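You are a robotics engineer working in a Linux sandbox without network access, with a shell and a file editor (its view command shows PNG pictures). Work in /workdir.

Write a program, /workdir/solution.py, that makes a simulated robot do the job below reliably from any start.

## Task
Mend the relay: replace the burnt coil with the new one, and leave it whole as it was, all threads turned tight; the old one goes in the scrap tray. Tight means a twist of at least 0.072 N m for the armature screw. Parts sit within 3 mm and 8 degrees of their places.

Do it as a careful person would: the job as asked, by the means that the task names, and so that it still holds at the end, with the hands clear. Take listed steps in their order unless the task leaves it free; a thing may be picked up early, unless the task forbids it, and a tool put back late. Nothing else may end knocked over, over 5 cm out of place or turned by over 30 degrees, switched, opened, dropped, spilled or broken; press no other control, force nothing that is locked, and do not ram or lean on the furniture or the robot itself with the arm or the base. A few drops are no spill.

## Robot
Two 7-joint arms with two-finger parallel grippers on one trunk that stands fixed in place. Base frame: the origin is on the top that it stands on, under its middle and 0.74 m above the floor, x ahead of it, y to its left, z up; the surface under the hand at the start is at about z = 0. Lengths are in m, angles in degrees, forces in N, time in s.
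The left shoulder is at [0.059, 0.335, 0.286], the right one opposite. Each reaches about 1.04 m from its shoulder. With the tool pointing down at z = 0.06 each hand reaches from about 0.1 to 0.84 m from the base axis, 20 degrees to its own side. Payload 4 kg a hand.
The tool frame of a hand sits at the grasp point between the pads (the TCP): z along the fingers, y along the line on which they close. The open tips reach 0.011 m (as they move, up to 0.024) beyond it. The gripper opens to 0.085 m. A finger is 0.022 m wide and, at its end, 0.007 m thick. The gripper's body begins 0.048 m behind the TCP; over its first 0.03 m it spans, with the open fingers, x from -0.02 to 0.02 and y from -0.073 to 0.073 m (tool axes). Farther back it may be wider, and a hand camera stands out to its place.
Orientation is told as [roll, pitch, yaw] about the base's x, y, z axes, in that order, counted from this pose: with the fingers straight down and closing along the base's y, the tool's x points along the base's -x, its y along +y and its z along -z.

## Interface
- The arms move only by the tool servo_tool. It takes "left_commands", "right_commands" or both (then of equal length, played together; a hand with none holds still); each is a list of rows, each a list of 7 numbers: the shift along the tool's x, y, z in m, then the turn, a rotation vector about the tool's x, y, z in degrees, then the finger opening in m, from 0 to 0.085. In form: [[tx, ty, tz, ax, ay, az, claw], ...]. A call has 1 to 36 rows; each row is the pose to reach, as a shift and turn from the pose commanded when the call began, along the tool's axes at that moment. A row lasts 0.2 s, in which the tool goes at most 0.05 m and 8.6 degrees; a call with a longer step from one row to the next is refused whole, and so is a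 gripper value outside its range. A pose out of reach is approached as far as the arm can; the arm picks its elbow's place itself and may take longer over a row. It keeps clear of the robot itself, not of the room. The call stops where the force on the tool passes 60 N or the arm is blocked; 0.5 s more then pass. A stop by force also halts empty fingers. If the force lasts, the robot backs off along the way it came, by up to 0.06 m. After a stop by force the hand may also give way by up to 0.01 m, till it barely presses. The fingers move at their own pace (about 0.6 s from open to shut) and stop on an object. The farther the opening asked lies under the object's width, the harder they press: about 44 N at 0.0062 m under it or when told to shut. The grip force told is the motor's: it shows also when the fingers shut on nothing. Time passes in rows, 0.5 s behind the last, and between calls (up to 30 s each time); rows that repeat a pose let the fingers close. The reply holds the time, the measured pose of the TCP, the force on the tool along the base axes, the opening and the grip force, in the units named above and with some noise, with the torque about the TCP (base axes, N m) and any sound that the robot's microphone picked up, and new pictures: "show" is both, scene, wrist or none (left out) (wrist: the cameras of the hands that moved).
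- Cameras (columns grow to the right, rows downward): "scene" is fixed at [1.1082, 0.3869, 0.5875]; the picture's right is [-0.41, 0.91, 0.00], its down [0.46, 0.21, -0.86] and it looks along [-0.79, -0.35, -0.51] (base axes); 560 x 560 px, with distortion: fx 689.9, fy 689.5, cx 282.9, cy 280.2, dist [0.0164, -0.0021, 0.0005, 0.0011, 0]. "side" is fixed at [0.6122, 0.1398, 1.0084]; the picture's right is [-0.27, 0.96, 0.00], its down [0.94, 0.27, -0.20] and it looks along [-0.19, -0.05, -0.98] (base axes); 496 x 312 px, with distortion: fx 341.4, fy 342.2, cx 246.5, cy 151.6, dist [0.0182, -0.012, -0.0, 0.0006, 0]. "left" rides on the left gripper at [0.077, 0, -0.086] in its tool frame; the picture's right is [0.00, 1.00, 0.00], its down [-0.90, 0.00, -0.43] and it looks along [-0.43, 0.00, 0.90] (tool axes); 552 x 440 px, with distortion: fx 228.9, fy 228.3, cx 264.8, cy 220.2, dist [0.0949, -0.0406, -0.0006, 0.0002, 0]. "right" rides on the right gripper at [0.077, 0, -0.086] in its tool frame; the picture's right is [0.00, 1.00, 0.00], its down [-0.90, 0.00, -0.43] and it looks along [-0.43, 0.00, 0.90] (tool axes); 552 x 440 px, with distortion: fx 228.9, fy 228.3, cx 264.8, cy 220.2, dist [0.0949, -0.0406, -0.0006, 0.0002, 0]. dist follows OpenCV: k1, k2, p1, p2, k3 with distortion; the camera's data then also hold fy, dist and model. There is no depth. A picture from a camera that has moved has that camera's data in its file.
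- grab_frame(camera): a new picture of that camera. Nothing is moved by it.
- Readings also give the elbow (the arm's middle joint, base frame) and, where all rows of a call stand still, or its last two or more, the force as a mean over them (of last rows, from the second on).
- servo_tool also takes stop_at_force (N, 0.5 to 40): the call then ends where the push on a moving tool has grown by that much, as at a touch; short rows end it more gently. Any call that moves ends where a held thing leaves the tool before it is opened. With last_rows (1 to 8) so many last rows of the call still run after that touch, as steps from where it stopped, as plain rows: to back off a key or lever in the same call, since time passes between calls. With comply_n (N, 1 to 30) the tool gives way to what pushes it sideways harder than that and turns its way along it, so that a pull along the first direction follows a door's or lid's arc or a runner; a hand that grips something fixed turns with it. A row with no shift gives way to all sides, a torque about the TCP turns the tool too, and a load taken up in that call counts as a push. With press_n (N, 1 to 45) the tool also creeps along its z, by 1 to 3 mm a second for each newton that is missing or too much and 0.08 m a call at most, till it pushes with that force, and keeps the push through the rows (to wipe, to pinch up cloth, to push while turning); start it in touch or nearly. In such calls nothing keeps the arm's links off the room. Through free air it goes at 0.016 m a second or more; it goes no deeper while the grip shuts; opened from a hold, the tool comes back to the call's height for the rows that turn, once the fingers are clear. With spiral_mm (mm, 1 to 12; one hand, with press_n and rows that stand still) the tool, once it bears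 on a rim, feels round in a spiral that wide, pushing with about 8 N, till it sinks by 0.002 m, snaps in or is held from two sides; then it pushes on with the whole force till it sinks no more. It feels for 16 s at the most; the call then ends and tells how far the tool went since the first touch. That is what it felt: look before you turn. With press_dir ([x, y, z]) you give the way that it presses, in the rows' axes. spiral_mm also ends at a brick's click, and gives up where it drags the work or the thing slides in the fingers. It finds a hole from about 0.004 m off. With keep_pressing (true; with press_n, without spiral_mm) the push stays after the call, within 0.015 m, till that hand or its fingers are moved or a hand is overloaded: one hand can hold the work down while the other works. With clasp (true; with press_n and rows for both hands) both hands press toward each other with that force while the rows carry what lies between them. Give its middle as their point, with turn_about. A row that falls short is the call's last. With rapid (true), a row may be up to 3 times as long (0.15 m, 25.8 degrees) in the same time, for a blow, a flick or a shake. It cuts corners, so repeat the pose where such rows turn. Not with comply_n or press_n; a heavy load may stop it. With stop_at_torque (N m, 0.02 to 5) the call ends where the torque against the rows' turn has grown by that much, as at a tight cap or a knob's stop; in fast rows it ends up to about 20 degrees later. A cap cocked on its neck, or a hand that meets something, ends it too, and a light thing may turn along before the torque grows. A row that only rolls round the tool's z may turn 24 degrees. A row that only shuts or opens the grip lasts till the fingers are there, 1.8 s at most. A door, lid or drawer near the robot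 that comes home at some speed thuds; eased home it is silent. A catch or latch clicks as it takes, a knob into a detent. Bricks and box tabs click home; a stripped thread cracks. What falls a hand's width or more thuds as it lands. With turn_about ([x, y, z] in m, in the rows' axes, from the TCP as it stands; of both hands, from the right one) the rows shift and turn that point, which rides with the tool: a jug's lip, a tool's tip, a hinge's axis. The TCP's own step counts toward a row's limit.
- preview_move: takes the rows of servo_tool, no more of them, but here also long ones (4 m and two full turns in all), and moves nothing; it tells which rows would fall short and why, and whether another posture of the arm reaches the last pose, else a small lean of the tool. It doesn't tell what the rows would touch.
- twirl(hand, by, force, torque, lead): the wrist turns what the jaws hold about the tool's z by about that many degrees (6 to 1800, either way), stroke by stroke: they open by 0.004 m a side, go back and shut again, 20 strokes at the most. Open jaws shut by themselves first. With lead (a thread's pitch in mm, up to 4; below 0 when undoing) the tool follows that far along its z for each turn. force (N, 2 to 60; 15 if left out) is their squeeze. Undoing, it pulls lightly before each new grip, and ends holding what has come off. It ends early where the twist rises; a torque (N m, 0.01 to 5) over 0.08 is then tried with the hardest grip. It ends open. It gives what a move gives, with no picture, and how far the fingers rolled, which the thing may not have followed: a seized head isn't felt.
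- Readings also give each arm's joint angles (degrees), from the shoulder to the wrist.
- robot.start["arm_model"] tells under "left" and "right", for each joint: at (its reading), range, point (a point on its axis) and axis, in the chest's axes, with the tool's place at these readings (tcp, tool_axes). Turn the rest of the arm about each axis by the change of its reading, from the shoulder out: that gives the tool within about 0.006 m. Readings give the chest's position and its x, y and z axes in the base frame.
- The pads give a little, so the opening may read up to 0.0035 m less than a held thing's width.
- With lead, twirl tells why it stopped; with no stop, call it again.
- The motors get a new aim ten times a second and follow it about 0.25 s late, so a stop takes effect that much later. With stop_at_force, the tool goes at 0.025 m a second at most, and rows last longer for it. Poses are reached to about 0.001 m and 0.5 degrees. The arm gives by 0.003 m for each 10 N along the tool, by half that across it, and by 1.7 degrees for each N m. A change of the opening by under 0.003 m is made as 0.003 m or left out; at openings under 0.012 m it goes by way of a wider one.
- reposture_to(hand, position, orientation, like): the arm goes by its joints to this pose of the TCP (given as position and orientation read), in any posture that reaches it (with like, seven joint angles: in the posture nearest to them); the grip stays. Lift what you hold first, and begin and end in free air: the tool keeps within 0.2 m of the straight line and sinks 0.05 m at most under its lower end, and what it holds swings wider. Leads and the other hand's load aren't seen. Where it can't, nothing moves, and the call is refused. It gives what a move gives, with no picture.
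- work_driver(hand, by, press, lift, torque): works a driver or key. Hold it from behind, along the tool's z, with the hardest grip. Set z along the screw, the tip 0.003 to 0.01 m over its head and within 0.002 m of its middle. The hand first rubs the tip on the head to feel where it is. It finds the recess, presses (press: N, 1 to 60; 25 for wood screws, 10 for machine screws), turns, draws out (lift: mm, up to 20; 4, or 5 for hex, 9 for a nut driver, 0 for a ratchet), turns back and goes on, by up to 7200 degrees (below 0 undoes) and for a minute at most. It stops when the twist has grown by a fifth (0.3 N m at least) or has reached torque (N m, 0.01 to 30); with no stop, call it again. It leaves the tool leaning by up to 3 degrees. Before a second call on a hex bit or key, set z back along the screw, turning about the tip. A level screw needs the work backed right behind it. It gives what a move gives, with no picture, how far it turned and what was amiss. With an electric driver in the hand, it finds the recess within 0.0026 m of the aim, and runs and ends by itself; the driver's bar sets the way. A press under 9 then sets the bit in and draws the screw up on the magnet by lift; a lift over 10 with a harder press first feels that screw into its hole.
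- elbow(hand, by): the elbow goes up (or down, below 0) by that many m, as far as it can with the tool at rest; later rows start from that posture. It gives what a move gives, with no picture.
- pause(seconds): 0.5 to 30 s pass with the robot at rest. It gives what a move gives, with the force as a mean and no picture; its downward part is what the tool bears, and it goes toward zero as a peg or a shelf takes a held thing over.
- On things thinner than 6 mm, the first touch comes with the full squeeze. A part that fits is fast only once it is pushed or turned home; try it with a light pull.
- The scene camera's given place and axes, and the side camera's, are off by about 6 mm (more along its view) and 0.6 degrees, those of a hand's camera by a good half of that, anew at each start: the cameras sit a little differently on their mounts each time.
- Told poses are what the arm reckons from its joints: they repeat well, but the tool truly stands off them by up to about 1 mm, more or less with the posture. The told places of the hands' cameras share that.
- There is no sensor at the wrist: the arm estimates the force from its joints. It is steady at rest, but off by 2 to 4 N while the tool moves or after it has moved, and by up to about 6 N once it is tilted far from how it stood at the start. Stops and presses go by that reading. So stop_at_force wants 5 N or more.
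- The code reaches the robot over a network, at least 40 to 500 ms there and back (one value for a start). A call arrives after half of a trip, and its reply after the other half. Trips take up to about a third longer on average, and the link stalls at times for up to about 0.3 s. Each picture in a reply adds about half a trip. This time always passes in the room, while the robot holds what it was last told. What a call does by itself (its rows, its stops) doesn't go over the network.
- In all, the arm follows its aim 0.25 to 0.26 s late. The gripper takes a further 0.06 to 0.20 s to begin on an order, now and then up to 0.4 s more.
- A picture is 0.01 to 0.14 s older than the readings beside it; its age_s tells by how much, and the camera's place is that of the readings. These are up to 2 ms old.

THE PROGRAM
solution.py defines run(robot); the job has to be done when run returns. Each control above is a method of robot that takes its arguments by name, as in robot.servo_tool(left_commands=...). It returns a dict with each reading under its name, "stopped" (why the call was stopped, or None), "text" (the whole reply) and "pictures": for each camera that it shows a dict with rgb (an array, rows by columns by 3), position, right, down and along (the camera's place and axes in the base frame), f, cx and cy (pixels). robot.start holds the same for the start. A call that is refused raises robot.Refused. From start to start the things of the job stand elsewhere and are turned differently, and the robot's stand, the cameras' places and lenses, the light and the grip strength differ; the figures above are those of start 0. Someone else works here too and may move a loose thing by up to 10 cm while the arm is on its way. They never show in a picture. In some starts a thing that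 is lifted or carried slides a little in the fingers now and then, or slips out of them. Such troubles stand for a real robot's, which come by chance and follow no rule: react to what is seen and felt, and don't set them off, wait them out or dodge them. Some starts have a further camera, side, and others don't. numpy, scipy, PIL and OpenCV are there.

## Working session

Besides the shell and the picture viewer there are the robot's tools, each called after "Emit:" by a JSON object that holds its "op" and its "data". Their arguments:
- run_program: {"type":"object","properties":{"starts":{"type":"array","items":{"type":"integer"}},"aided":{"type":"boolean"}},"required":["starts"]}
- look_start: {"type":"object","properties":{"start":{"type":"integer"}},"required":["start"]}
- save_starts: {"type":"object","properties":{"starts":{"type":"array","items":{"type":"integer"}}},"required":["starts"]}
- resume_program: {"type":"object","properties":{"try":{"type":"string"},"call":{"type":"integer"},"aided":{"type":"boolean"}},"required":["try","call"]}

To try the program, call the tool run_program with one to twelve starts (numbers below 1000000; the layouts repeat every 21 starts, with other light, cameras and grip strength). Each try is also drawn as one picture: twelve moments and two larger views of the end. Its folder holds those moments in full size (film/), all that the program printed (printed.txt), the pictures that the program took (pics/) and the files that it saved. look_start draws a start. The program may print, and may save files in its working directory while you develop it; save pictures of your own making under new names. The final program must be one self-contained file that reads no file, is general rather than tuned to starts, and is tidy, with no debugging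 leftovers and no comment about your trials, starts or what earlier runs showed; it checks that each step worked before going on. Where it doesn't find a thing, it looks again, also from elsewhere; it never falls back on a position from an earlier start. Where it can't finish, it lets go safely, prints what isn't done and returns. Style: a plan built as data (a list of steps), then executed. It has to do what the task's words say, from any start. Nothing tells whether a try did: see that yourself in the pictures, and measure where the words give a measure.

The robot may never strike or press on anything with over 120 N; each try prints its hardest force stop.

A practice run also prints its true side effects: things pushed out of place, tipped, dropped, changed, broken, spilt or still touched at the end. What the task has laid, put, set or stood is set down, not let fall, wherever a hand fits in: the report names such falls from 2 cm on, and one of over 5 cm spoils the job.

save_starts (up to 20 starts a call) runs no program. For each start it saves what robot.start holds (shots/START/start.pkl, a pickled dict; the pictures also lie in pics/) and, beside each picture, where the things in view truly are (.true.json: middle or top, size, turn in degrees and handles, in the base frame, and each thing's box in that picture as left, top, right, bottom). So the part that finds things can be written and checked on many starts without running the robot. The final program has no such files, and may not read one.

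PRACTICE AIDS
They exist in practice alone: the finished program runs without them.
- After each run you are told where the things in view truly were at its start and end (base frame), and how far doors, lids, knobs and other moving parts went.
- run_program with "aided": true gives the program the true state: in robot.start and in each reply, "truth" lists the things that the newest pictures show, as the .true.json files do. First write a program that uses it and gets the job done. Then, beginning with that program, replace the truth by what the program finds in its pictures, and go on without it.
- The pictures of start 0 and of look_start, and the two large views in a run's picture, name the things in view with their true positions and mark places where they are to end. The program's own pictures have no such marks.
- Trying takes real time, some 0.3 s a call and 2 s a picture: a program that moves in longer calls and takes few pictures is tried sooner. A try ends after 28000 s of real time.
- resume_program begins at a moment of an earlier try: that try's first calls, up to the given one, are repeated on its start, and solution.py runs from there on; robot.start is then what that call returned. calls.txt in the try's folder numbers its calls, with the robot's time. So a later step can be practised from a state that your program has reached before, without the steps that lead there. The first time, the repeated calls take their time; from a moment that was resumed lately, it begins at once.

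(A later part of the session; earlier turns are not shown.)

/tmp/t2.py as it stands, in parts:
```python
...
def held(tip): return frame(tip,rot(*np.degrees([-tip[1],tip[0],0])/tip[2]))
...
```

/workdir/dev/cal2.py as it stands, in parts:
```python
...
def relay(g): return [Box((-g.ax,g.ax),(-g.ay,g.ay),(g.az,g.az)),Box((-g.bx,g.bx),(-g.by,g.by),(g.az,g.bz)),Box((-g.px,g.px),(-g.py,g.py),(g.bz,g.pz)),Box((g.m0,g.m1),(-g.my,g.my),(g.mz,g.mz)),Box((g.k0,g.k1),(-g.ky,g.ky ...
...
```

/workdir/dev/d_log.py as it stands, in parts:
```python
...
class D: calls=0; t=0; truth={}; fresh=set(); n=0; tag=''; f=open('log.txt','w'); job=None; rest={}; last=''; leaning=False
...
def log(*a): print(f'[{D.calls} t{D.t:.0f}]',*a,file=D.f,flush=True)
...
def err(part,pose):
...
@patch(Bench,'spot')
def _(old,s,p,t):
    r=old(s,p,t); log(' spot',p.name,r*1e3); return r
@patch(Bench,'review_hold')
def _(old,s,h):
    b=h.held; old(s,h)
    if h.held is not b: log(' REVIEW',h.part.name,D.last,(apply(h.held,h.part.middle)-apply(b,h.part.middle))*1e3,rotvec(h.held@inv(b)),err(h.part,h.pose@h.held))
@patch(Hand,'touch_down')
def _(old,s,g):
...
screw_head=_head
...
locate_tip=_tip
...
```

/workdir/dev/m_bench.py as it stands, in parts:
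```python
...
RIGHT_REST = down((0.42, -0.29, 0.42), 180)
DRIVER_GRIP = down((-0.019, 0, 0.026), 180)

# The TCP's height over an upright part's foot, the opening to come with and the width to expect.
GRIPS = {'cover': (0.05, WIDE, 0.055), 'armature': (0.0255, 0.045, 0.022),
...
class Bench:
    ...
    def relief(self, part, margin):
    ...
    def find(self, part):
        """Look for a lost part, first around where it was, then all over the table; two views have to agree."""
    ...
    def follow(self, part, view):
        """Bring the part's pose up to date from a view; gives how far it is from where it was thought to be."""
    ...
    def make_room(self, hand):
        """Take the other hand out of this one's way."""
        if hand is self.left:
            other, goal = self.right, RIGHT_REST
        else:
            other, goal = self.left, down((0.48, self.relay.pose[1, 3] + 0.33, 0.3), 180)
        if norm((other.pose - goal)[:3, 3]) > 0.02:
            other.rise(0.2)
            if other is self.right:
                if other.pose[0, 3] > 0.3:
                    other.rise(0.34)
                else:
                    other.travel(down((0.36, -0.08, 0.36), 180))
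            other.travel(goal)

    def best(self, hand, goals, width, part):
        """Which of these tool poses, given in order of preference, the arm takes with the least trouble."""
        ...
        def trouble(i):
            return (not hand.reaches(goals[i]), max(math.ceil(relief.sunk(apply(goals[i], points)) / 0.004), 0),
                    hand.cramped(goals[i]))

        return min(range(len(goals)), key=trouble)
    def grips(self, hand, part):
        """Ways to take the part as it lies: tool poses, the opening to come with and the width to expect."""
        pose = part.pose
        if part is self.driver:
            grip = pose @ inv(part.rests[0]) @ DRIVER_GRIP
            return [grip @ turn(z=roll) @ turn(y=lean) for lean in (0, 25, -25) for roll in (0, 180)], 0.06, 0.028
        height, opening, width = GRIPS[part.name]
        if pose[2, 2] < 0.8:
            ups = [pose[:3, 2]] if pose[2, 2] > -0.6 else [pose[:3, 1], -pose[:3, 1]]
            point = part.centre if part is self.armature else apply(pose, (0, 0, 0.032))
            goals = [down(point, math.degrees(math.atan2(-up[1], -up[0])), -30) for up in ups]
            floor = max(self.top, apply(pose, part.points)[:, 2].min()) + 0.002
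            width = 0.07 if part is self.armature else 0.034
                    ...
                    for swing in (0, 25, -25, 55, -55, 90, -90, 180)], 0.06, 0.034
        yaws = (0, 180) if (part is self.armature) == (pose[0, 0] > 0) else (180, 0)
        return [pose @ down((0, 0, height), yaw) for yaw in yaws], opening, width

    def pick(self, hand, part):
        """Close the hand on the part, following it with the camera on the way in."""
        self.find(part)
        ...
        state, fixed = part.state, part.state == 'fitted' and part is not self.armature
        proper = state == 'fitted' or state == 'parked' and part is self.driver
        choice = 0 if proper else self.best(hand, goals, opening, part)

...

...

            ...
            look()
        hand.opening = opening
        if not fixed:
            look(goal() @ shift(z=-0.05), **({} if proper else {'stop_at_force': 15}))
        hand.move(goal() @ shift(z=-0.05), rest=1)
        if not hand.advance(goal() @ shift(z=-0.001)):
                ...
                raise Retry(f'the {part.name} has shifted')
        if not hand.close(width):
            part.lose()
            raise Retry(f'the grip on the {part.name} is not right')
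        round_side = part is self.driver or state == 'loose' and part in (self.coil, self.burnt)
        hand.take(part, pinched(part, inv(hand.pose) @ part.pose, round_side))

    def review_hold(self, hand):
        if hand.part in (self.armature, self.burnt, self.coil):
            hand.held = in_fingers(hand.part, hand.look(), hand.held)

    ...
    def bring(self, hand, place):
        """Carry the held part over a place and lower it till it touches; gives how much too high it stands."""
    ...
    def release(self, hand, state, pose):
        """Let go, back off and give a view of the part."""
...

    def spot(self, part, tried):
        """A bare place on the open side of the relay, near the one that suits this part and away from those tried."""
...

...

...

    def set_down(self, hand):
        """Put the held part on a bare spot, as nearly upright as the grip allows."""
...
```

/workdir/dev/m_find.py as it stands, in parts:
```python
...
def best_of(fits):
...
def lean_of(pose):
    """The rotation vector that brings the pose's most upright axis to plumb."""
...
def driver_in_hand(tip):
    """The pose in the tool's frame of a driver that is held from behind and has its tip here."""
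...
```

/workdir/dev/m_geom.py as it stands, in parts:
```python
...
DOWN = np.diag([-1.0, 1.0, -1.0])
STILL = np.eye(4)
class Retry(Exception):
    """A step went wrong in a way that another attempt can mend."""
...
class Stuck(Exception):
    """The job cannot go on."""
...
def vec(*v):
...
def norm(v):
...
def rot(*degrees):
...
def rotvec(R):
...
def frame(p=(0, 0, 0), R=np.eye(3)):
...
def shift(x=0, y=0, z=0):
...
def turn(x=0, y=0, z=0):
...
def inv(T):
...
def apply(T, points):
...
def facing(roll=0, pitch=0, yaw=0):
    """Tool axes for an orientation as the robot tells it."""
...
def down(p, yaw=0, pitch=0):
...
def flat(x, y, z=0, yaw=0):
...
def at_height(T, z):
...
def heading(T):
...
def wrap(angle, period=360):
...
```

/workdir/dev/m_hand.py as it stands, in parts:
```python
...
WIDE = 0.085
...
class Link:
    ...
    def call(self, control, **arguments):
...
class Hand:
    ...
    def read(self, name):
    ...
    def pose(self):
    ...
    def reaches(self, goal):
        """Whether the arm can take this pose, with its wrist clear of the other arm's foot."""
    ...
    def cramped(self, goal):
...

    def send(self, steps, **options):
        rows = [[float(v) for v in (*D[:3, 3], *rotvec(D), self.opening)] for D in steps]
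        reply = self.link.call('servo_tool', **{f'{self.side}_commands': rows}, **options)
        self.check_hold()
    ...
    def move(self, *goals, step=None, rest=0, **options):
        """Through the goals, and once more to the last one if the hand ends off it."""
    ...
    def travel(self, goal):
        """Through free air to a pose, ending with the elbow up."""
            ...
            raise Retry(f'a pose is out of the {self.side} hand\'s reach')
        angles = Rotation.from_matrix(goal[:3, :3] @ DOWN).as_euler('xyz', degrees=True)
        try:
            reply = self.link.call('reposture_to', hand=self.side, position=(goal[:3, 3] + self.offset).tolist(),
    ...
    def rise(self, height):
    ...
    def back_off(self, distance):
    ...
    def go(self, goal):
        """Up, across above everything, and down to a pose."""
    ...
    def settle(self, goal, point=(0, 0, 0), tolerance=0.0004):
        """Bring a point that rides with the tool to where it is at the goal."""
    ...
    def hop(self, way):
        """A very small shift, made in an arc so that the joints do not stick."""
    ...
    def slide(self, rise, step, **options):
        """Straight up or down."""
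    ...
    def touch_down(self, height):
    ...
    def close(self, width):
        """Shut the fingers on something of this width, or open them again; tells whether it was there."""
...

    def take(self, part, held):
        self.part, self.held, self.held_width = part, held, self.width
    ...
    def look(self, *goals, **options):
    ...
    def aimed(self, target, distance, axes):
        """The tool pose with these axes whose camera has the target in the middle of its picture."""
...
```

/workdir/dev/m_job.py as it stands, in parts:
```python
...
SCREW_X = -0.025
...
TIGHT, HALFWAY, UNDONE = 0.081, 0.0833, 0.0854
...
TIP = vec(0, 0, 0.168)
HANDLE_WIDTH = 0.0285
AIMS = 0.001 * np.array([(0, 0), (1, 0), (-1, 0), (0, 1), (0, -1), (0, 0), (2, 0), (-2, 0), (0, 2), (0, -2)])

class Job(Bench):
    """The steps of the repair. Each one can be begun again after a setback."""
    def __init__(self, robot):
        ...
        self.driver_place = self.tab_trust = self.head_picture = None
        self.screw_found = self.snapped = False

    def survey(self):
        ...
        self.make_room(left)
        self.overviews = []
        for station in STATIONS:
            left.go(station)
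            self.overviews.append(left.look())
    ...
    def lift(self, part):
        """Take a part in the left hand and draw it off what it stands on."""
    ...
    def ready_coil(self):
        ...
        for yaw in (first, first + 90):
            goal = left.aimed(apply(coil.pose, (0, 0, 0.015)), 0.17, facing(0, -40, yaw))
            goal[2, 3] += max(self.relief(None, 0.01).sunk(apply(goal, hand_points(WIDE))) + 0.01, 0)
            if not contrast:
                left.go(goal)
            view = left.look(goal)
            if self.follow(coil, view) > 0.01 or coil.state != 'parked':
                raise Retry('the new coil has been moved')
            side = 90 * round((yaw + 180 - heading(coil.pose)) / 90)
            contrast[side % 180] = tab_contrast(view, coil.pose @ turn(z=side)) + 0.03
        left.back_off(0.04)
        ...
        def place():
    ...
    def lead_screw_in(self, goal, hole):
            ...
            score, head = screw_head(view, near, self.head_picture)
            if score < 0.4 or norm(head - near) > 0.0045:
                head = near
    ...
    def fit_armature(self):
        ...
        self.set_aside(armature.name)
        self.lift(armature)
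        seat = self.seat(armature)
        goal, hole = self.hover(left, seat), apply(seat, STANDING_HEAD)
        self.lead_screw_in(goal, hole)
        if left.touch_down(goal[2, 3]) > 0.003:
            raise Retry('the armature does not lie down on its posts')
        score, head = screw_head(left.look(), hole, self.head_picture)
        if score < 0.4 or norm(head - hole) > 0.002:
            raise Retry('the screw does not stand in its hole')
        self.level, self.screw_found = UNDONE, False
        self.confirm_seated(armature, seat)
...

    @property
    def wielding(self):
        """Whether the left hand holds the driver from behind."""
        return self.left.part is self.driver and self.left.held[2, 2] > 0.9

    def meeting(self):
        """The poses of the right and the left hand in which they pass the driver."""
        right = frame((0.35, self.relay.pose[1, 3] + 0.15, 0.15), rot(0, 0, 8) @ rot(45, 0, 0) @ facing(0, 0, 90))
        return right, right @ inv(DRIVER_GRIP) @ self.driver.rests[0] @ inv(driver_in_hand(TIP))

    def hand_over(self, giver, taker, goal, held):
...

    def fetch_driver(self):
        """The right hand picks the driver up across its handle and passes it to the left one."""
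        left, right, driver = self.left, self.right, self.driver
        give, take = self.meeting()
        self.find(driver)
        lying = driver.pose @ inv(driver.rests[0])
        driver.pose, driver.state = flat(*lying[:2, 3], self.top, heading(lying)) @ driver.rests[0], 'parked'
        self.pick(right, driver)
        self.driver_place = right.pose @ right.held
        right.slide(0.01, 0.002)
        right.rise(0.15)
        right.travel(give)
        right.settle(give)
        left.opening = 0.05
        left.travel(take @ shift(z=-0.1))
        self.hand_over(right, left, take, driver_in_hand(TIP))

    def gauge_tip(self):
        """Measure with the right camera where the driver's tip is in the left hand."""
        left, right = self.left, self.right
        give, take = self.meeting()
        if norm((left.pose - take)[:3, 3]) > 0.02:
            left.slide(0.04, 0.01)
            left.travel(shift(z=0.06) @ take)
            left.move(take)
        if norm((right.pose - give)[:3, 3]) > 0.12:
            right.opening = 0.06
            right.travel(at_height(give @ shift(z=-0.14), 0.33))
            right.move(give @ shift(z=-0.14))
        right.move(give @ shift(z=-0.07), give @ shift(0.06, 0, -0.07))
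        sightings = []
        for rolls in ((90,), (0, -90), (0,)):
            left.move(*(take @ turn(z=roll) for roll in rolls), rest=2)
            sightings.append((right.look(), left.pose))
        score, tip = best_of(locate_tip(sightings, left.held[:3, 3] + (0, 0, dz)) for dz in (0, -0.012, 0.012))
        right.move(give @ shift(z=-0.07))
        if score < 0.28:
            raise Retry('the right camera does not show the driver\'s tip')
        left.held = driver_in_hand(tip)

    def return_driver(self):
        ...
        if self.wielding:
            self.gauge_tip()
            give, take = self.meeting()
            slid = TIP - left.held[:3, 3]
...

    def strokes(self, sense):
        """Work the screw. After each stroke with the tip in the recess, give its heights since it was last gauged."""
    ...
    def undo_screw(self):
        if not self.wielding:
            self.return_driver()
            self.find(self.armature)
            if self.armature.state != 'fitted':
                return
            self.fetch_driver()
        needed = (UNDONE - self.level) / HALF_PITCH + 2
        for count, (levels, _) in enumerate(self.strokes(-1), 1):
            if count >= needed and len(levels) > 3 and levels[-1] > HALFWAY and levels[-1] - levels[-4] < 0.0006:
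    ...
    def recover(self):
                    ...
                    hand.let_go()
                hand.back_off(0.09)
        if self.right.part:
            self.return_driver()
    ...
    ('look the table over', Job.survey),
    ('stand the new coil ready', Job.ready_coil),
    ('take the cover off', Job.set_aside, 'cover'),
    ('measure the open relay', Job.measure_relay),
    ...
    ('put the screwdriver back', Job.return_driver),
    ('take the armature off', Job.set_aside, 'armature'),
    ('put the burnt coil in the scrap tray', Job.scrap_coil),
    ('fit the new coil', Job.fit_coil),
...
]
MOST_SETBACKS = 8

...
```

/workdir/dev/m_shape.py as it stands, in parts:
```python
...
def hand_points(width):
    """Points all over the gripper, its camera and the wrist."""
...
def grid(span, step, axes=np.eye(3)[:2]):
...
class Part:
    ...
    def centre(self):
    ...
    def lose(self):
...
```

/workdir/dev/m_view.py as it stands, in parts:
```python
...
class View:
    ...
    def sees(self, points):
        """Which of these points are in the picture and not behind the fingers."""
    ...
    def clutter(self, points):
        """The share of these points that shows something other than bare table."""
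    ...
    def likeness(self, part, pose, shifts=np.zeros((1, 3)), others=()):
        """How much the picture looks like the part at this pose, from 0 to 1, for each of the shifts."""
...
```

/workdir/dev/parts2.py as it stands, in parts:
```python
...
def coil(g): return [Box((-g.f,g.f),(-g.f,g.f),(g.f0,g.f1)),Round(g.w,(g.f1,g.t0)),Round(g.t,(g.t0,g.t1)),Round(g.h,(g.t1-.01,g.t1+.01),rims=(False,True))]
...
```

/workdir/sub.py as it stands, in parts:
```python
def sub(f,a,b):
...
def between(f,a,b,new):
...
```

View /workdir/m.png

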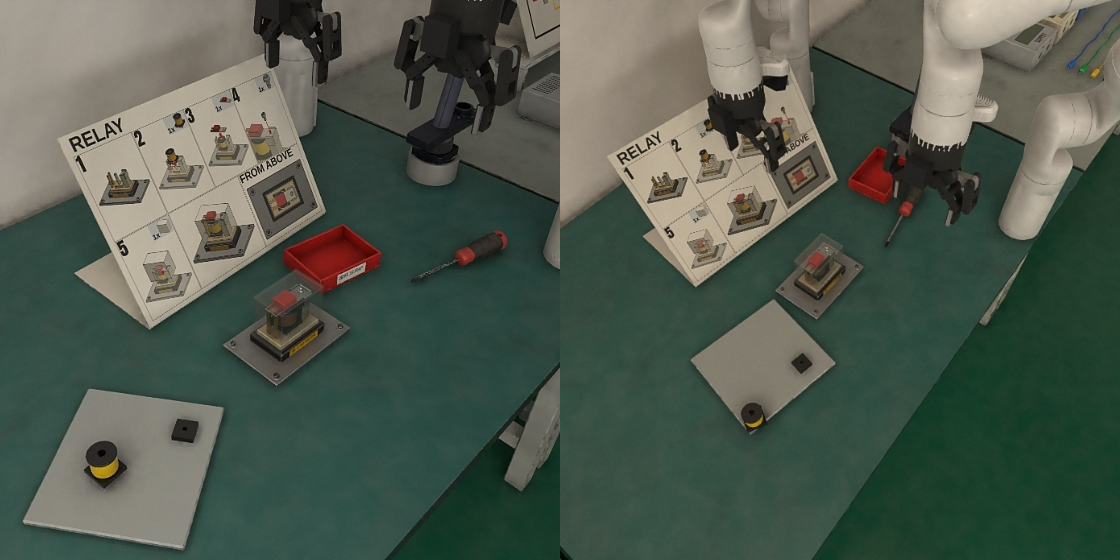

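```bash
cd /workdir && cat dev/sub.py 2>/dev/null || cat sub.py; cp -r dev /tmp/dev_bak_031; cat > /tmp/e1.py <<'E'
from sub import *
# --- wrist twin in travel
sub('m_hand.py',"""        angles = Rotation.from_matrix(goal[:3, :3] @ DOWN).as_euler('xyz', degrees=True)
""","""        twin = wrap(joints * (1, 1, 1, 1, 1, -1, 1) + (0, 0, 0, 0, 180, 0, 180))
        if abs(joints[5]) < 40 and abs(twin[4::2]).max() < 165:
            joints = min(joints, twin, key=lambda q: norm(q - self.read('joint angles')))
        angles = Rotation.from_matrix(goal[:3, :3] @ DOWN).as_euler('xyz', degrees=True)
""")
# --- grips
sub('m_bench.py',"""        self.overviews = []

    @property""","""        self.overviews, self.failed_grips = [], []

    @property""")
sub('m_bench.py',"""            return (not hand.reaches(goals[i]), max(math.ceil(relief.sunk(apply(goals[i], points)) / 0.004), 0),
                    hand.cramped(goals[i]))
""","""            tries = sum(norm((goals[i] - grip)[:3, 3]) < 0.012 and norm(rotvec(inv(grip) @ goals[i])) < 15
                        for grip in self.failed_grips)
            sunk = max(math.ceil(relief.sunk(apply(goals[i], points)) / 0.004), 0)
            return not hand.reaches(goals[i]), sunk + 3 * tries, hand.cramped(goals[i])
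""")
sub('m_bench.py',"""            return [grip @ turn(z=roll) @ turn(y=lean) for lean in (0, 25, -25) for roll in (0, 180)], 0.06, 0.028
""","""            return [grip @ shift(-back) @ turn(z=roll) @ turn(y=lean) for lean in (0, 25, -25)
                    for back in (0, 0.03, 0.055) for roll in (0, 180)], 0.05, HANDLE_WIDTH
""")
sub('m_bench.py',"""DRIVER_GRIP = down((-0.019, 0, 0.026), 180)
""","""DRIVER_GRIP = down((-0.019, 0, 0.026), 180)
HANDLE_WIDTH = 0.0285
""")
sub('m_job.py',"""HANDLE_WIDTH = 0.0285
""","")
sub('m_bench.py',"""        hand.opening = opening
        if not fixed:
            look(goal()""","""        hand.opening = opening
        self.failed_grips.append(goal())
        if not fixed:
            look(goal()""")
sub('m_bench.py',"""        round_side = part is self.driver or""","""        self.failed_grips = []
        round_side = part is self.driver or""")
sub('m_bench.py',"""        if hand.part in (self.armature, self.burnt, self.coil):
            hand.held""","""        if hand.part is not self.cover:
            hand.held""")
# --- the driver
between('m_job.py',"    def fetch_driver(self):","    def strokes(self, sense):",'''    def fetch_driver(self):
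        """The right hand picks the driver up across its handle and passes it to the left one."""
        left, right, driver = self.left, self.right, self.driver
        self.find(driver)
        goals, opening, _ = self.grips(right, driver)
        propped = norm(lean_of(driver.pose @ inv(driver.rests[0]))) > 6 or driver.centre[2] > self.top + 0.022
        if self.driver_out and (propped or self.best(right, goals, opening, driver) > 0):
            self.return_driver()
        lying = driver.pose @ inv(driver.rests[0])
        driver.pose, driver.state = flat(*lying[:2, 3], self.top, heading(lying)) @ driver.rests[0], 'parked'
        self.pick(right, driver)
        if self.driver_place is None:
            self.driver_place = right.pose @ right.held
        self.driver_out = True
        right.slide(0.01, 0.002)
        right.rise(0.15)
        right.travel(self.meeting)
        right.settle(self.meeting)
        self.review_hold(right)
        take = right.pose @ right.held @ inv(driver_in_hand(TIP))
        left.opening = 0.05
        left.travel(take @ shift(z=-0.1))
        self.hand_over(right, left, take, driver_in_hand(TIP))
        right.back_off(0.12)

    def review_tip(self):
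        """See with the left camera whether the driver has slid or turned in the fingers; gives its tip's place."""
        self.review_hold(self.left)
        self.left.held = driver_in_hand(self.left.held[:3, 3])
        return self.left.held[:3, 3]

    def over_screw(self, height, roll=150, aim=(0, 0)):
        """The left hand's pose that has the driver's tip at this height above the table."""
        return self.relay.pose @ down((SCREW_X + aim[0], aim[1], height), roll) @ frame(-self.left.held[:3, 3])

    def gauge_tip(self, sense):
        """Hold the driver over the screw and measure with the right camera where its tip is in the left hand."""
        left, right = self.left, self.right
        watch = self.relay.pose @ flat(SCREW_X, 0, 0.15, 202) @ shift(0.07) @ turn(y=30) @ down((0, 0, 0), 180)
        if norm((right.pose - watch)[:3, 3]) > 0.02:
            right.opening = WIDE
            right.travel(watch @ shift(z=-0.11))
            right.move(watch)
        if norm((left.pose - self.over_screw(0.13))[:2, 3]) > 0.05:
            left.move(shift(z=0.05) @ left.pose)
            left.travel(self.over_screw(0.135))
        left.rise(self.over_screw(0.112)[2, 3])
        tip, sightings, score = self.review_tip(), [], 0
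        if norm(tip[:2]) < 0.02:
            for roll in (150, 150 - 85 * sense, 150 + 85 * sense):
                left.move(self.over_screw(0.112, roll), rest=2)
                sightings.append((right.look(), left.pose))
            score, tip = best_of(locate_tip(sightings, tip + (0, 0, dz)) for dz in (0, -0.012, 0.012))
        if score > 0.28:
            left.held = driver_in_hand(tip)
        if score < 0.28 or norm(tip[:2]) > 0.01:
            self.return_driver()
            raise Retry('the driver does not sit straight in the fingers')

    def return_driver(self):
        """Lay the driver back where it was taken from, out of whichever hand, or from where it has fallen."""
        left, right, driver = self.left, self.right, self.driver
        if not self.driver_out:
            return
        if self.wielding:
            lying = inv(DRIVER_GRIP) @ driver.rests[0]
            offer = self.meeting @ lying @ inv(driver_in_hand(TIP))
            left.rise(self.over_screw(0.13)[2, 3])
            left.travel(shift(z=0.05) @ offer)
            slid = TIP - self.review_tip()
            closer = min(slid[2], 0.008)
            left.move(offer @ shift(0.28 * slid[0], 0.28 * slid[1], closer), rest=1)
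            right.opening = 0.07
            right.back_off(0.11)
            right.travel(self.meeting @ shift(z=-0.12))
            self.hand_over(left, right, self.meeting, shift(x=closer - slid[2]) @ lying)
            left.move(left.pose @ shift(z=-0.1), step=0.03)
        elif right.part is None:
            self.find(driver)
            if not any(right.reaches(goal @ shift(z=-0.14)) for goal in self.grips(right, driver)[0]):
                self.lift(driver)
                self.set_down(left)
            self.pick(right, driver)
        self.make_room(right)
        if right.pose[2, 3] > 0.1:
            right.travel(at_height(self.driver_place @ inv(right.held), 0.15))
        self.bring(right, self.driver_place)
        self.follow(driver, self.release(right, 'parked', self.driver_place))
        if norm(driver.centre - apply(self.driver_place, driver.middle)) > 0.025:
            raise Retry('the driver does not lie in its place')
        self.driver_out = False

    def stroke(self, sense, aim, force):
        """Set the tip on the screw and turn it; gives the tip's height while it presses, and whether the screw is tight."""
        left, tip = self.left, self.left.held[:3, 3]
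        goal = self.over_screw(self.level + 0.008, 150 + 90 * sense, aim)
        left.move(goal, step=0.01, rest=1)
        left.settle(goal, tip)
        wrist = left.read('joint angles')[6]

        def twist(degrees, rows, torque):
            steps = [STILL] * 5 + [turn(z=sense * degrees * (i + 1) / rows) for i in range(rows)]
            stop = {'stop_at_torque': torque} if sense > 0 else {}
            return 'torque' in (left.send(steps, press_n=force, turn_about=tip.tolist(), **stop)['stopped'] or '')

        stopped = twist(90 if sense > 0 and self.level < TIGHT + 0.0008 else 179.9, 22, 0.3)
        level = apply(inv(self.relay.pose) @ left.pose, tip)[2]
        tight = stopped and twist(24, 12, 0.25)
        left.slide(0.008, 0.003)
        back = np.clip(left.arm.sense * (wrist - left.read('joint angles')[6]), -179.9, 179.9)
        left.send([turn(z=back * min(i + 1, 9) / 9) for i in range(10)])
        return level, tight

''')
sub('m_job.py',"""    def meeting(self):
        \"\"\"The poses of the right and the left hand in which they pass the driver.\"\"\"
        right = frame((0.35, self.relay.pose[1, 3] + 0.15, 0.15), rot(0, 0, 8) @ rot(45, 0, 0) @ facing(0, 0, 90))
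        return right, right @ inv(DRIVER_GRIP) @ self.driver.rests[0] @ inv(driver_in_hand(TIP))
""","""    @property
    def meeting(self):
        \"\"\"The right hand's pose while the hands pass the driver.\"\"\"
        return frame((0.35, self.relay.pose[1, 3] + 0.15, 0.15), rot(0, 0, 8) @ rot(45, 0, 0) @ facing(0, 0, 90))
""")
sub('m_job.py',"self.left.held[2, 2] > 0.9","self.left.held[2, 2] > 0.75")
sub('m_job.py',"""        self.gauge_tip()
        for _ in range(70):""","""        self.gauge_tip(sense)
        for _ in range(70):""")
sub('m_job.py',"""            self.gauge_tip()
            levels = []""","""            self.gauge_tip(sense)
            levels = []""")
sub('m_job.py',"""            self.return_driver()
            self.find(self.armature)
            if self.armature.state != 'fitted':
                return
""","""            self.find(self.armature)
            if self.armature.state != 'fitted':
                return
""")
sub('m_job.py',"""            self.return_driver()
            self.fit_armature()
            self.fetch_driver()
""","""            self.find(self.armature)
            if self.armature.state != 'fitted':
                self.return_driver()
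                self.fit_armature()
            self.fetch_driver()
""")
sub('m_job.py',"self.screw_found = self.snapped = False","self.driver_out = self.screw_found = self.snapped = False")
sub('m_job.py',"""                hand.back_off(0.09)
""","""                hand.back_off(0.12)
        if self.driver.state == 'lost' and self.armature.state == 'fitted' and self.level > HALFWAY:
            self.armature.lose()
""")
sub('m_job.py',"MOST_SETBACKS = 8","MOST_SETBACKS = 20")
sub('m_job.py',"""    ('stand the new coil ready', Job.ready_coil),
""","")
sub('m_bench.py',"other.travel(down((0.36, -0.08, 0.36), 180))","other.travel(down((0.34, -0.12, 0.38), 180))")
E
./py /tmp/e1.py && ./mk d_log.py
```

```text
def sub(f,a,b):
    f='/workdir/dev/'+f; s=open(f).read(); assert s.count(a)==1,(f,a,s.count(a)); open(f,'w').write(s.replace(a,b))
def between(f,a,b,new):
    f='/workdir/dev/'+f; s=open(f).read(); i=s.index(a); j=s.index(b,i+1) if b else len(s); open(f,'w').write(s[:i]+new+s[j:])
1874 solution.py
```

```bash
cd /workdir && cat > /tmp/e2.py <<'E'
from sub import *
sub('m_hand.py','''    def send(self, steps, **options):
        rows = [[float(v) for v in (*D[:3, 3], *rotvec(D), self.opening)] for D in steps]
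''','''    def send(self, steps, **options):
        rows = [[float(v) for v in (*D[:3, 3], *rotvec(D), self.opening)] for D in steps]
''')
sub('m_hand.py','''    def take(self, part, held):''','''    def close_in(self, goal, width):
        """Centre the open fingers on something that must not be jolted, and bring them up to it in small steps."""
        for _ in range(3):
            error = (goal - self.pose)[:3, 3]
            if abs(error @ goal[:3, 1]) < 0.0003:
                break
            self.hop(0.8 * error)
        rows = [[0, 0, 0, 0, 0, 0, width + spare] for spare in (0.0085, 0.0053, 0.0021, -0.0011) for _ in range(2)]
        self.link.call('servo_tool', **{f'{self.side}_commands': rows})

    def take(self, part, held):''')
sub('m_bench.py',"""        if not hand.close(width):
            part.lose()""","""        if part is self.armature:
            hand.close_in(goal(), width)
        if not hand.close(width):
            part.lose()""")
sub('m_bench.py',"""        yaws = (0, 180) if (part is self.armature) == (pose[0, 0] > 0) else (180, 0)
""","""        yaws = (0, 180) if part is self.armature or pose[0, 0] < 0 else (180, 0)
""")
sub('m_bench.py',"""        proper = state == 'fitted' or state == 'parked' and part is self.driver
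""","""        proper = state == 'fitted' or state == 'parked' and part in (self.driver, self.armature)
""")
between('m_bench.py',"    def spot(self, part, tried):",None,'''    def spot(self, hand, origin, tried):
        """A pose for the held part, laid as at origin, on bare table beside the relay and away from those tried."""
        part, (x, y) = hand.part, self.relay.pose[:2, 3]
        wish = {self.coil: (0.48, y + 0.19), self.cover: (0.62, y + 0.2), self.armature: (x + 0.02, y + 0.1),
                self.burnt: (x - 0.06, y + 0.11), self.driver: (0.36, y + 0.13)}[part]
        wish = vec(*wish, self.top)
        reliefs = [(self.relief(part, margin), weight) for margin, weight in ((0.007, 3), (0.02, 0.3), (0.035, 0.1))]
        reach = norm((part.high - part.low)[:2] if part is self.cover else part.high - part.low) / 2 + 0.005
        disc = np.array([p for p in grid(reach, 0.006) if norm(p) < reach])
        gripper = hand_points(min(hand.width + 0.026, WIDE))

        def cost(spot):
            points = spot + disc
            seen = [view.clutter(points) for view in self.overviews if view.sees(points).all()]
            crowded = sum(weight for relief, weight in reliefs if relief.sunk(points) > 0.003)
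            return (norm(spot - wish) + 3 * min(seen, default=0.05) + crowded
                    + sum(norm(spot - apply(place, part.middle)) < 0.06 for place in tried))

        options = []
        for spot in wish + grid(0.24, 0.02):
            if 0.085 < spot[1] - y < 0.225 and 0.35 < spot[0] < 0.72:
                crowded = cost(spot)
                for yaw in (0, 90, 180, 270):
                    place = flat(*spot, yaw + 45 * (part is self.coil)) @ origin
                    goal = place @ inv(hand.held)
                    blocked = reliefs[0][0].sunk(apply(goal, gripper)) > 0.002 or hand.cramped(goal)
                    options.append((crowded + 2 * blocked + norm(rotvec(goal @ inv(hand.pose))) / 1000, place))
        for _, place in sorted(options, key=lambda option: option[0]):
            if hand.reaches(place @ inv(hand.held)):
                return place
        raise Stuck(f'there is no place to put the {part.name}')

    def set_down(self, hand):
        """Put the held part on a bare spot, as nearly upright as the grip allows."""
        part, tried, high = hand.part, [], 0
        self.review_hold(hand)
        for rest in (part.rests[0], turn(x=90), turn(x=-90), turn(y=90), turn(y=-90), turn(x=180)):
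            tool = rest @ inv(hand.held)
            if tool[2, 2] < -0.35 and tool[2, 0] > -0.7:
                break
        lowest = min(apply(rest, part.points)[:, 2].min(), apply(tool, hand_points(hand.width))[:, 2].min() + 0.001)
        origin = frame(-vec(*apply(rest, part.middle)[:2], lowest)) @ rest
        for _ in range(3):
            tried.append(self.spot(hand, origin, tried))
            before, high = high, self.bring(hand, tried[-1])
            if high < 0.004 or abs(high - before) < 0.002:
                break
        place = shift(z=self.top - apply(tried[-1], part.points)[:, 2].min()) @ tried[-1]
        self.follow(part, self.release(hand, 'parked' if rest is STILL else 'loose', place))
''')
sub('m_job.py',"""            goal = left.aimed(apply(coil.pose, (0, 0, 0.015)), 0.17, facing(0, -40, yaw))
            goal[2, 3] += max(self.relief(None, 0.01).sunk(apply(goal, hand_points(WIDE))) + 0.01, 0)
            if not contrast:
                left.go(goal)
            view = left.look(goal)
""","""            goals = [left.aimed(apply(coil.pose, (0, 0, 0.015)), 0.17, facing(0, -pitch, yaw + back))
                     for pitch in (40, 25) for back in (0, 180)]
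            goal = goals[self.best(left, goals, WIDE, None)]
            goal[2, 3] += max(self.relief(None, 0.01).sunk(apply(goal, hand_points(WIDE))) + 0.01, 0)
            left.go(goal)
            view = left.look()
""")
sub('m_job.py',"""            side = 90 * round((yaw + 180 - heading(coil.pose)) / 90)
""","""            side = 90 * round(heading(inv(coil.pose) @ goal) / 90)
""")
sub('m_job.py',"""    ('take the armature off', Job.set_aside, 'armature'),
""","""    ('stand the new coil ready', Job.ready_coil),
    ('take the armature off', Job.set_aside, 'armature'),
""")
sub('m_job.py',"if score < 0.4 or norm(head - near) > 0.0045:","if score < 0.6 or norm(head - near) > 0.0045:")
sub('m_job.py',"""        if left.touch_down(goal[2, 3]) > 0.003:
            raise Retry('the armature does not lie down on its posts')
        score, head = screw_head(left.look(), hole, self.head_picture)
        if score < 0.4 or norm(head - hole) > 0.002:
            raise Retry('the screw does not stand in its hole')
""","""        high = left.touch_down(goal[2, 3])
        score, head = screw_head(left.look(), hole, self.head_picture)
        if high > 0.003 or score < 0.62 or norm(head - hole) > 0.002:
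            left.slide(0.012, 0.001)
            raise Retry('the armature does not lie on its posts with the screw standing in its hole')
""")
sub('d_log.py',"""def _(old,s,p,t):
    r=old(s,p,t); log(' spot',p.name,r*1e3); return r""","""def _(old,s,h,o,t):
    r=old(s,h,o,t); log(' spot',h.part.name,r[:3,3]*1e3,round(heading(r))); return r""")
sub('d_log.py',"""    b=h.held; old(s,h)
""","""    b=h.held; old(s,h)
    if h.part is s.driver: log(' hold',D.last,f'{h.view.likeness(h.part,h.pose@h.held)[0]:.2f}',err(h.part,h.pose@h.held))
""")
E
./py /tmp/e2.py && ./mk d_log.py; ls /tmp/*.py dev/x_* | head -30; grep -n "tab_contrast" -A3 dev/m_job.py | head -12
```

```text
1900 solution.py
/tmp/cal.py
/tmp/cal2.py
/tmp/chk.py
/tmp/drv.py
/tmp/e1.py
/tmp/e2.py
/tmp/e3.py
/tmp/f1.py
/tmp/f2.py
/tmp/f3.py
/tmp/g1.py
/tmp/g2.py
/tmp/ho.py
/tmp/lay.py
/tmp/parts.py
/tmp/s1.py
/tmp/s2.py
/tmp/s3.py
/tmp/s4.py
/tmp/t.py
/tmp/t1.py
/tmp/t2.py
/tmp/t3.py
/tmp/tip.py
/tmp/w1.py
/tmp/w2.py
dev/x_data.py
dev/x_screw.py
dev/x_tmp.py
dev/x_tq.py
97:            contrast[side % 180] = tab_contrast(view, coil.pose @ turn(z=side)) + 0.03
98-        left.back_off(0.04)
99-        self.tab_trust = min(abs(math.log(contrast[90] / contrast[0])), 2)
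100-        if contrast[0] > contrast[90]:
```

```bash
cd /workdir && cat > /tmp/e2.py <<'E'
from sub import *
sub('m_bench.py',"state == 'parked' and part in (self.driver, self.armature)","state == 'parked' and part is self.driver")
sub('m_job.py',"""        self.lift(armature)
        seat = self.seat(armature)
""","""        self.lift(armature)
        if left.held[0, 0] > 0:
            raise Retry('the armature has to be taken from its other end')
        seat = self.seat(armature)
""")
E
./py /tmp/e2.py && ./mk d_log.py
```

```text
1902 solution.py
```

Emit:
{"op": "run_program", "data": {"starts": [42,45,61,54,60,12], "aided": true}}

```text
start 42: the program ran to its end; ended at 2068 s after 839 calls; force stops 11, the hardest at 69 N; side effects: none; picture: runs/032_start42/film.png
truly, at the start (base frame, m): coil middle [0.709, 0.009, 0.029], turned -149.0 degrees; relay armature middle [0.452, 0.07, 0.084], turned 180.0 degrees; armature screw middle [0.425, 0.07, 0.077], turned 180.0 degrees; relay cover middle [0.45, 0.07, 0.06], turned 180.0 degrees; burnt coil middle [0.456, 0.07, 0.053], turned 180.0 degrees; scrap tray top [0.221, -0.025, 0.004], turned 161.0 degrees; leaflet middle [0.414, -0.254, 0.133], turned -177.0 degrees; scrap tray middle [0.221, -0.025, 0.015], turned 161.0 degrees; cross screwdriver middle [0.232, 0.132, 0.015], turned 0.0 degrees
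truly, at the end (base frame, m): coil middle [0.709, 0.009, 0.029], turned -149.0 degrees; relay armature middle [0.452, 0.07, 0.084], turned 179.0 degrees; armature screw middle [0.425, 0.07, 0.082], turned -37.0 degrees; relay cover middle [0.572, 0.229, 0.036], turned -179.0 degrees; burnt coil middle [0.457, 0.07, 0.053], turned -178.0 degrees; scrap tray top [0.221, -0.025, 0.004], turned 161.0 degrees; cross screwdriver middle [0.23, 0.128, 0.015], turned -4.0 degrees; scrap tray middle [0.221, -0.025, 0.015], turned 161.0 degrees; leaflet middle [0.414, -0.254, 0.133], turned -177.0 degrees
 row 4 (left hand): the force on the tool passed its limit at 63 N (the readings are from after the stop); the commanded pose is now the measured one
undo the armature screw: the left hand was stopped: stopped in row 4 (left hand): the force on the tool passed its limit at 68 N (the readings are from after the stop); the commanded pose is now the measured one
undo the armature screw: the driver does not sit straight in the fingers
undo the armature screw: the left hand did not get hold of the driver
undo the armature screw: the left hand did not get hold of the driver
undo the armature screw: the left hand did not get hold of the driver
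undo the armature screw: the left hand fell short of its goal
undo the armature screw: the left hand was stopped: stopped in row 3 (left hand): the force on the tool passed its limit at 69 N (the readings are from after the stop); the commanded pose is now the measured one
undo the armature screw: the left hand was stopped: stopped in row 4 (left hand): the force on the tool passed its limit at 68 N (the readings are from after the stop); the commanded pose is now the measured one
undo the armature screw: the left hand was stopped: stopped in row 4 (left hand): the force on the tool passed its limit at 69 N (the readings are from after the stop); the commanded pose is now the measured one
undo the armature screw: the left hand was stopped: stopped in row 4 (left hand): the force on the tool passed its limit at 68 N (the readings are from after the stop); the commanded pose is now the measured one
undo the armature screw: the left hand was stopped: stopped in row 4 (left hand): the force on the tool passed its limit at 67 N (the readings are from after the stop); the commanded pose is now the measured one
undo the armature screw: the left hand was stopped: stopped in row 4 (left hand): the force on the tool passed its limit at 67 N (the readings are from after the stop); the commanded pose is now the measured one
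undo the armature screw: the left hand was stopped: stopped in row 4 (left hand): the force on the tool passed its limit at 68 N (the readings are from after the stop); the commanded pose is now the measured one
Not done: undo the armature screw; put the screwdriver back; stand the new coil ready; take the armature off; put the burnt coil in the scrap tray; fit the new coil; put the armature on; tighten the armature screw; put the screwdriver back again; snap the cover on; take the hands clear
calls 837 time 2067.5

start 45: the program ran to its end; ended at 827 s after 302 calls; force stops 0; side effects: none; picture: runs/032_start45/film.png
truly, at the start (base frame, m): coil middle [0.825, 0.22, 0.029], turned -122.0 degrees; relay armature middle [0.552, 0.07, 0.084], turned 180.0 degrees; armature screw middle [0.525, 0.07, 0.077], turned 180.0 degrees; relay cover middle [0.55, 0.07, 0.06], turned 180.0 degrees; burnt coil middle [0.556, 0.07, 0.053], turned 180.0 degrees; scrap tray top [0.28, -0.044, 0.004], turned 174.0 degrees; scrap tray middle [0.28, -0.044, 0.015], turned 174.0 degrees; cross screwdriver middle [0.243, 0.083, 0.015], turned -11.0 degrees; leaflet middle [0.654, -0.182, 0.133], turned -161.0 degrees
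truly, at the end (base frame, m): coil middle [0.501, 0.241, 0.021], turned -134.0 degrees; relay armature middle [0.491, 0.165, 0.007], turned -39.0 degrees; armature screw middle [0.365, 0.14, 0.007], turned -147.0 degrees; relay cover middle [0.62, 0.27, 0.036], turned -180.0 degrees; burnt coil middle [0.556, 0.07, 0.053], turned 180.0 degrees; scrap tray top [0.28, -0.044, 0.004], turned 174.0 degrees; cross screwdriver middle [0.242, 0.082, 0.015], turned -12.0 degrees; leaflet middle [0.654, -0.182, 0.133], turned -161.0 degrees; scrap tray middle [0.28, -0.044, 0.015], turned 174.0 degrees
take the armature off: the armature slipped from the left hand
take the armature off: the armature is nowhere to be seen
Not done: take the armature off; put the burnt coil in the scrap tray; fit the new coil; put the armature on; tighten the armature screw; put the screwdriver back again; snap the cover on; take the hands clear
calls 302 time 826.7

start 61: the program ran to its end; ended at 3174 s after 1137 calls; force stops 0; side effects: none; picture: runs/032_start61/film.png
truly, at the start (base frame, m): coil middle [0.813, 0.035, 0.029], turned 101.0 degrees; relay armature middle [0.502, 0.07, 0.084], turned 180.0 degrees; armature screw middle [0.475, 0.07, 0.077], turned 180.0 degrees; relay cover middle [0.5, 0.07, 0.06], turned 180.0 degrees; burnt coil middle [0.506, 0.07, 0.053], turned 180.0 degrees; scrap tray top [0.254, 0.007, 0.004], turned -172.0 degrees; leaflet middle [0.483, -0.224, 0.133], turned -179.0 degrees; cross screwdriver middle [0.217, 0.191, 0.015], turned 30.0 degrees; scrap tray middle [0.254, 0.007, 0.015], turned -172.0 degrees
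truly, at the end (base frame, m): coil middle [0.507, 0.07, 0.053], turned 180.0 degrees; relay armature middle [0.502, 0.07, 0.083], turned -180.0 degrees; armature screw middle [0.475, 0.07, 0.077], turned 24.0 degrees; relay cover middle [0.5, 0.07, 0.06], turned 180.0 degrees; burnt coil middle [0.268, 0.008, 0.025], turned -172.0 degrees; scrap tray top [0.254, 0.007, 0.004], turned -172.0 degrees; leaflet middle [0.483, -0.224, 0.133], turned -179.0 degrees
undo the armature screw: the driver slipped from the right hand
undo the armature screw: the driver does not sit straight in the fingers
fit the new coil: the new coil slipped from the left hand
fit the new coil: the new coil does not go into its socket
fit the new coil: the new coil slipped from the left hand
fit the new coil: the new coil has shifted
fit the new coil: the new coil has shifted
fit the new coil: the new coil has shifted
fit the new coil: the new coil has shifted
fit the new coil: the new coil is not where it was
fit the new coil: the left hand fell short of its goal
fit the new coil: the left hand fell short of its goal
snap the cover on: the cover has been moved
The relay is mended.
calls 1137 time 3173.9

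start 54: the program ran to its end; ended at 2086 s after 869 calls; force stops 0; side effects: none; picture: runs/032_start54/film.png
truly, at the start (base frame, m): coil middle [0.753, 0.167, 0.029], turned 152.0 degrees; relay armature middle [0.452, 0.07, 0.084], turned 180.0 degrees; armature screw middle [0.425, 0.07, 0.077], turned 180.0 degrees; relay cover middle [0.45, 0.07, 0.06], turned 180.0 degrees; burnt coil middle [0.456, 0.07, 0.053], turned 180.0 degrees; scrap tray top [0.135, 0.002, 0.004], turned -175.0 degrees; leaflet middle [0.402, -0.194, 0.133], turned 173.0 degrees; cross screwdriver middle [0.201, 0.111, 0.015], turned 11.0 degrees; kitting board middle [0.661, 0.1, 0.008], turned 170.0 degrees; scrap tray middle [0.135, 0.002, 0.015], turned -175.0 degrees
truly, at the end (base frame, m): coil middle [0.457, 0.07, 0.053], turned 179.0 degrees; relay armature middle [0.452, 0.07, 0.084], turned -180.0 degrees; armature screw middle [0.425, 0.07, 0.077], turned -6.0 degrees; relay cover middle [0.45, 0.07, 0.06], turned 180.0 degrees; burnt coil middle [0.15, 0.003, 0.025], turned -175.0 degrees; scrap tray top [0.135, 0.002, 0.004], turned -175.0 degrees; leaflet middle [0.402, -0.194, 0.133], turned 173.0 degrees
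fit the new coil: the new coil slipped from the left hand
fit the new coil: the new coil has been moved
put the armature on: the armature slipped from the left hand
The relay is mended.
calls 869 time 2086.4

start 60: the program ran to its end; ended at 1359 s after 530 calls; force stops 0; side effects: none; picture: runs/032_start60/film.png
truly, at the start (base frame, m): coil middle [0.826, 0.061, 0.029], turned -95.0 degrees; relay armature middle [0.552, 0.07, 0.084], turned 180.0 degrees; armature screw middle [0.525, 0.07, 0.077], turned 180.0 degrees; relay cover middle [0.55, 0.07, 0.06], turned 180.0 degrees; burnt coil middle [0.556, 0.07, 0.053], turned 180.0 degrees; scrap tray top [0.219, 0.009, 0.004], turned 174.0 degrees; leaflet middle [0.45, -0.2, 0.133], turned 179.0 degrees; cross screwdriver middle [0.289, 0.162, 0.015], turned -17.0 degrees; scrap tray middle [0.219, 0.009, 0.015], turned 174.0 degrees
truly, at the end (base frame, m): coil middle [0.556, 0.069, 0.053], turned 180.0 degrees; relay armature middle [0.552, 0.069, 0.084], turned 179.0 degrees; armature screw middle [0.525, 0.07, 0.077], turned -158.0 degrees; relay cover middle [0.55, 0.07, 0.06], turned -180.0 degrees; burnt coil middle [0.234, 0.008, 0.025], turned 174.0 degrees; scrap tray top [0.219, 0.009, 0.004], turned 174.0 degrees; leaflet middle [0.45, -0.2, 0.133], turned 179.0 degrees; cross screwdriver middle [0.289, 0.163, 0.015], turned -17.0 degrees
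The relay is mended.
calls 530 time 1358.5

start 12: the program ran to its end; ended at 2572 s after 1195 calls; force stops 0; side effects: none; picture: runs/032_start12/film.png
truly, at the start (base frame, m): coil middle [0.753, 0.167, 0.029], turned 152.0 degrees; relay armature middle [0.452, 0.07, 0.084], turned 180.0 degrees; armature screw middle [0.425, 0.07, 0.077], turned 180.0 degrees; relay cover middle [0.45, 0.07, 0.06], turned 180.0 degrees; burnt coil middle [0.456, 0.07, 0.053], turned 180.0 degrees; scrap tray top [0.135, 0.002, 0.004], turned -175.0 degrees; leaflet middle [0.402, -0.194, 0.133], turned 173.0 degrees; cross screwdriver middle [0.201, 0.111, 0.015], turned 11.0 degrees; kitting board middle [0.661, 0.1, 0.008], turned 170.0 degrees; scrap tray middle [0.135, 0.002, 0.015], turned -175.0 degrees
truly, at the end (base frame, m): coil middle [0.456, 0.07, 0.053], turned 180.0 degrees; relay armature middle [0.468, 0.21, 0.01], turned -180.0 degrees; armature screw middle [0.436, 0.211, 0.007], turned -15.0 degrees; relay cover middle [0.62, 0.27, 0.036], turned 180.0 degrees; burnt coil middle [0.15, 0.003, 0.025], turned -174.0 degrees; scrap tray top [0.135, 0.002, 0.004], turned -175.0 degrees; kitting board middle [0.661, 0.1, 0.008], turned 170.0 degrees; cross screwdriver middle [0.2, 0.112, 0.015], turned 11.0 degrees; leaflet middle [0.402, -0.194, 0.133], turned 173.0 degrees; scrap tray middle [0.135, 0.002, 0.015], turned -175.0 degrees
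put the armature on: the armature does not lie on its posts with the screw standing in its hole
put the armature on: the armature does not lie on its posts with the screw standing in its hole
put the armature on: the armature does not lie on its posts with the screw standing in its hole
put the armature on: the armature does not lie on its posts with the screw standing in its hole
put the armature on: the armature does not lie on its posts with the screw standing in its hole
put the armature on: the armature does not lie on its posts with the screw standing in its hole
put the armature on: the armature does not lie on its posts with the screw standing in its hole
put the armature on: the armature does not lie on its posts with the screw standing in its hole
put the armature on: the armature does not lie on its posts with the screw standing in its hole
put the armature on: the armature does not lie on its posts with the screw standing in its hole
put the armature on: the armature does not lie on its posts with the screw standing in its hole
put the armature on: the armature does not lie on its posts with the screw standing in its hole
put the armature on: the armature does not lie on its posts with the screw standing in its hole
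put the armature on: the armature does not lie on its posts with the screw standing in its hole
put the armature on: the armature does not lie on its posts with the screw standing in its hole
put the armature on: the armature does not lie on its posts with the screw standing in its hole
put the armature on: the armature does not lie on its posts with the screw standing in its hole
put the armature on: the armature does not lie on its posts with the screw standing in its hole
put the armature on: the armature does not lie on its posts with the screw standing in its hole
put the armature on: the armature does not lie on its posts with the screw standing in its hole
put the armature on: the armature does not lie on its posts with the screw standing in its hole
Not done: put the armature on; tighten the armature screw; put the screwdriver back again; snap the cover on; take the hands clear
calls 1195 time 2572.1
```

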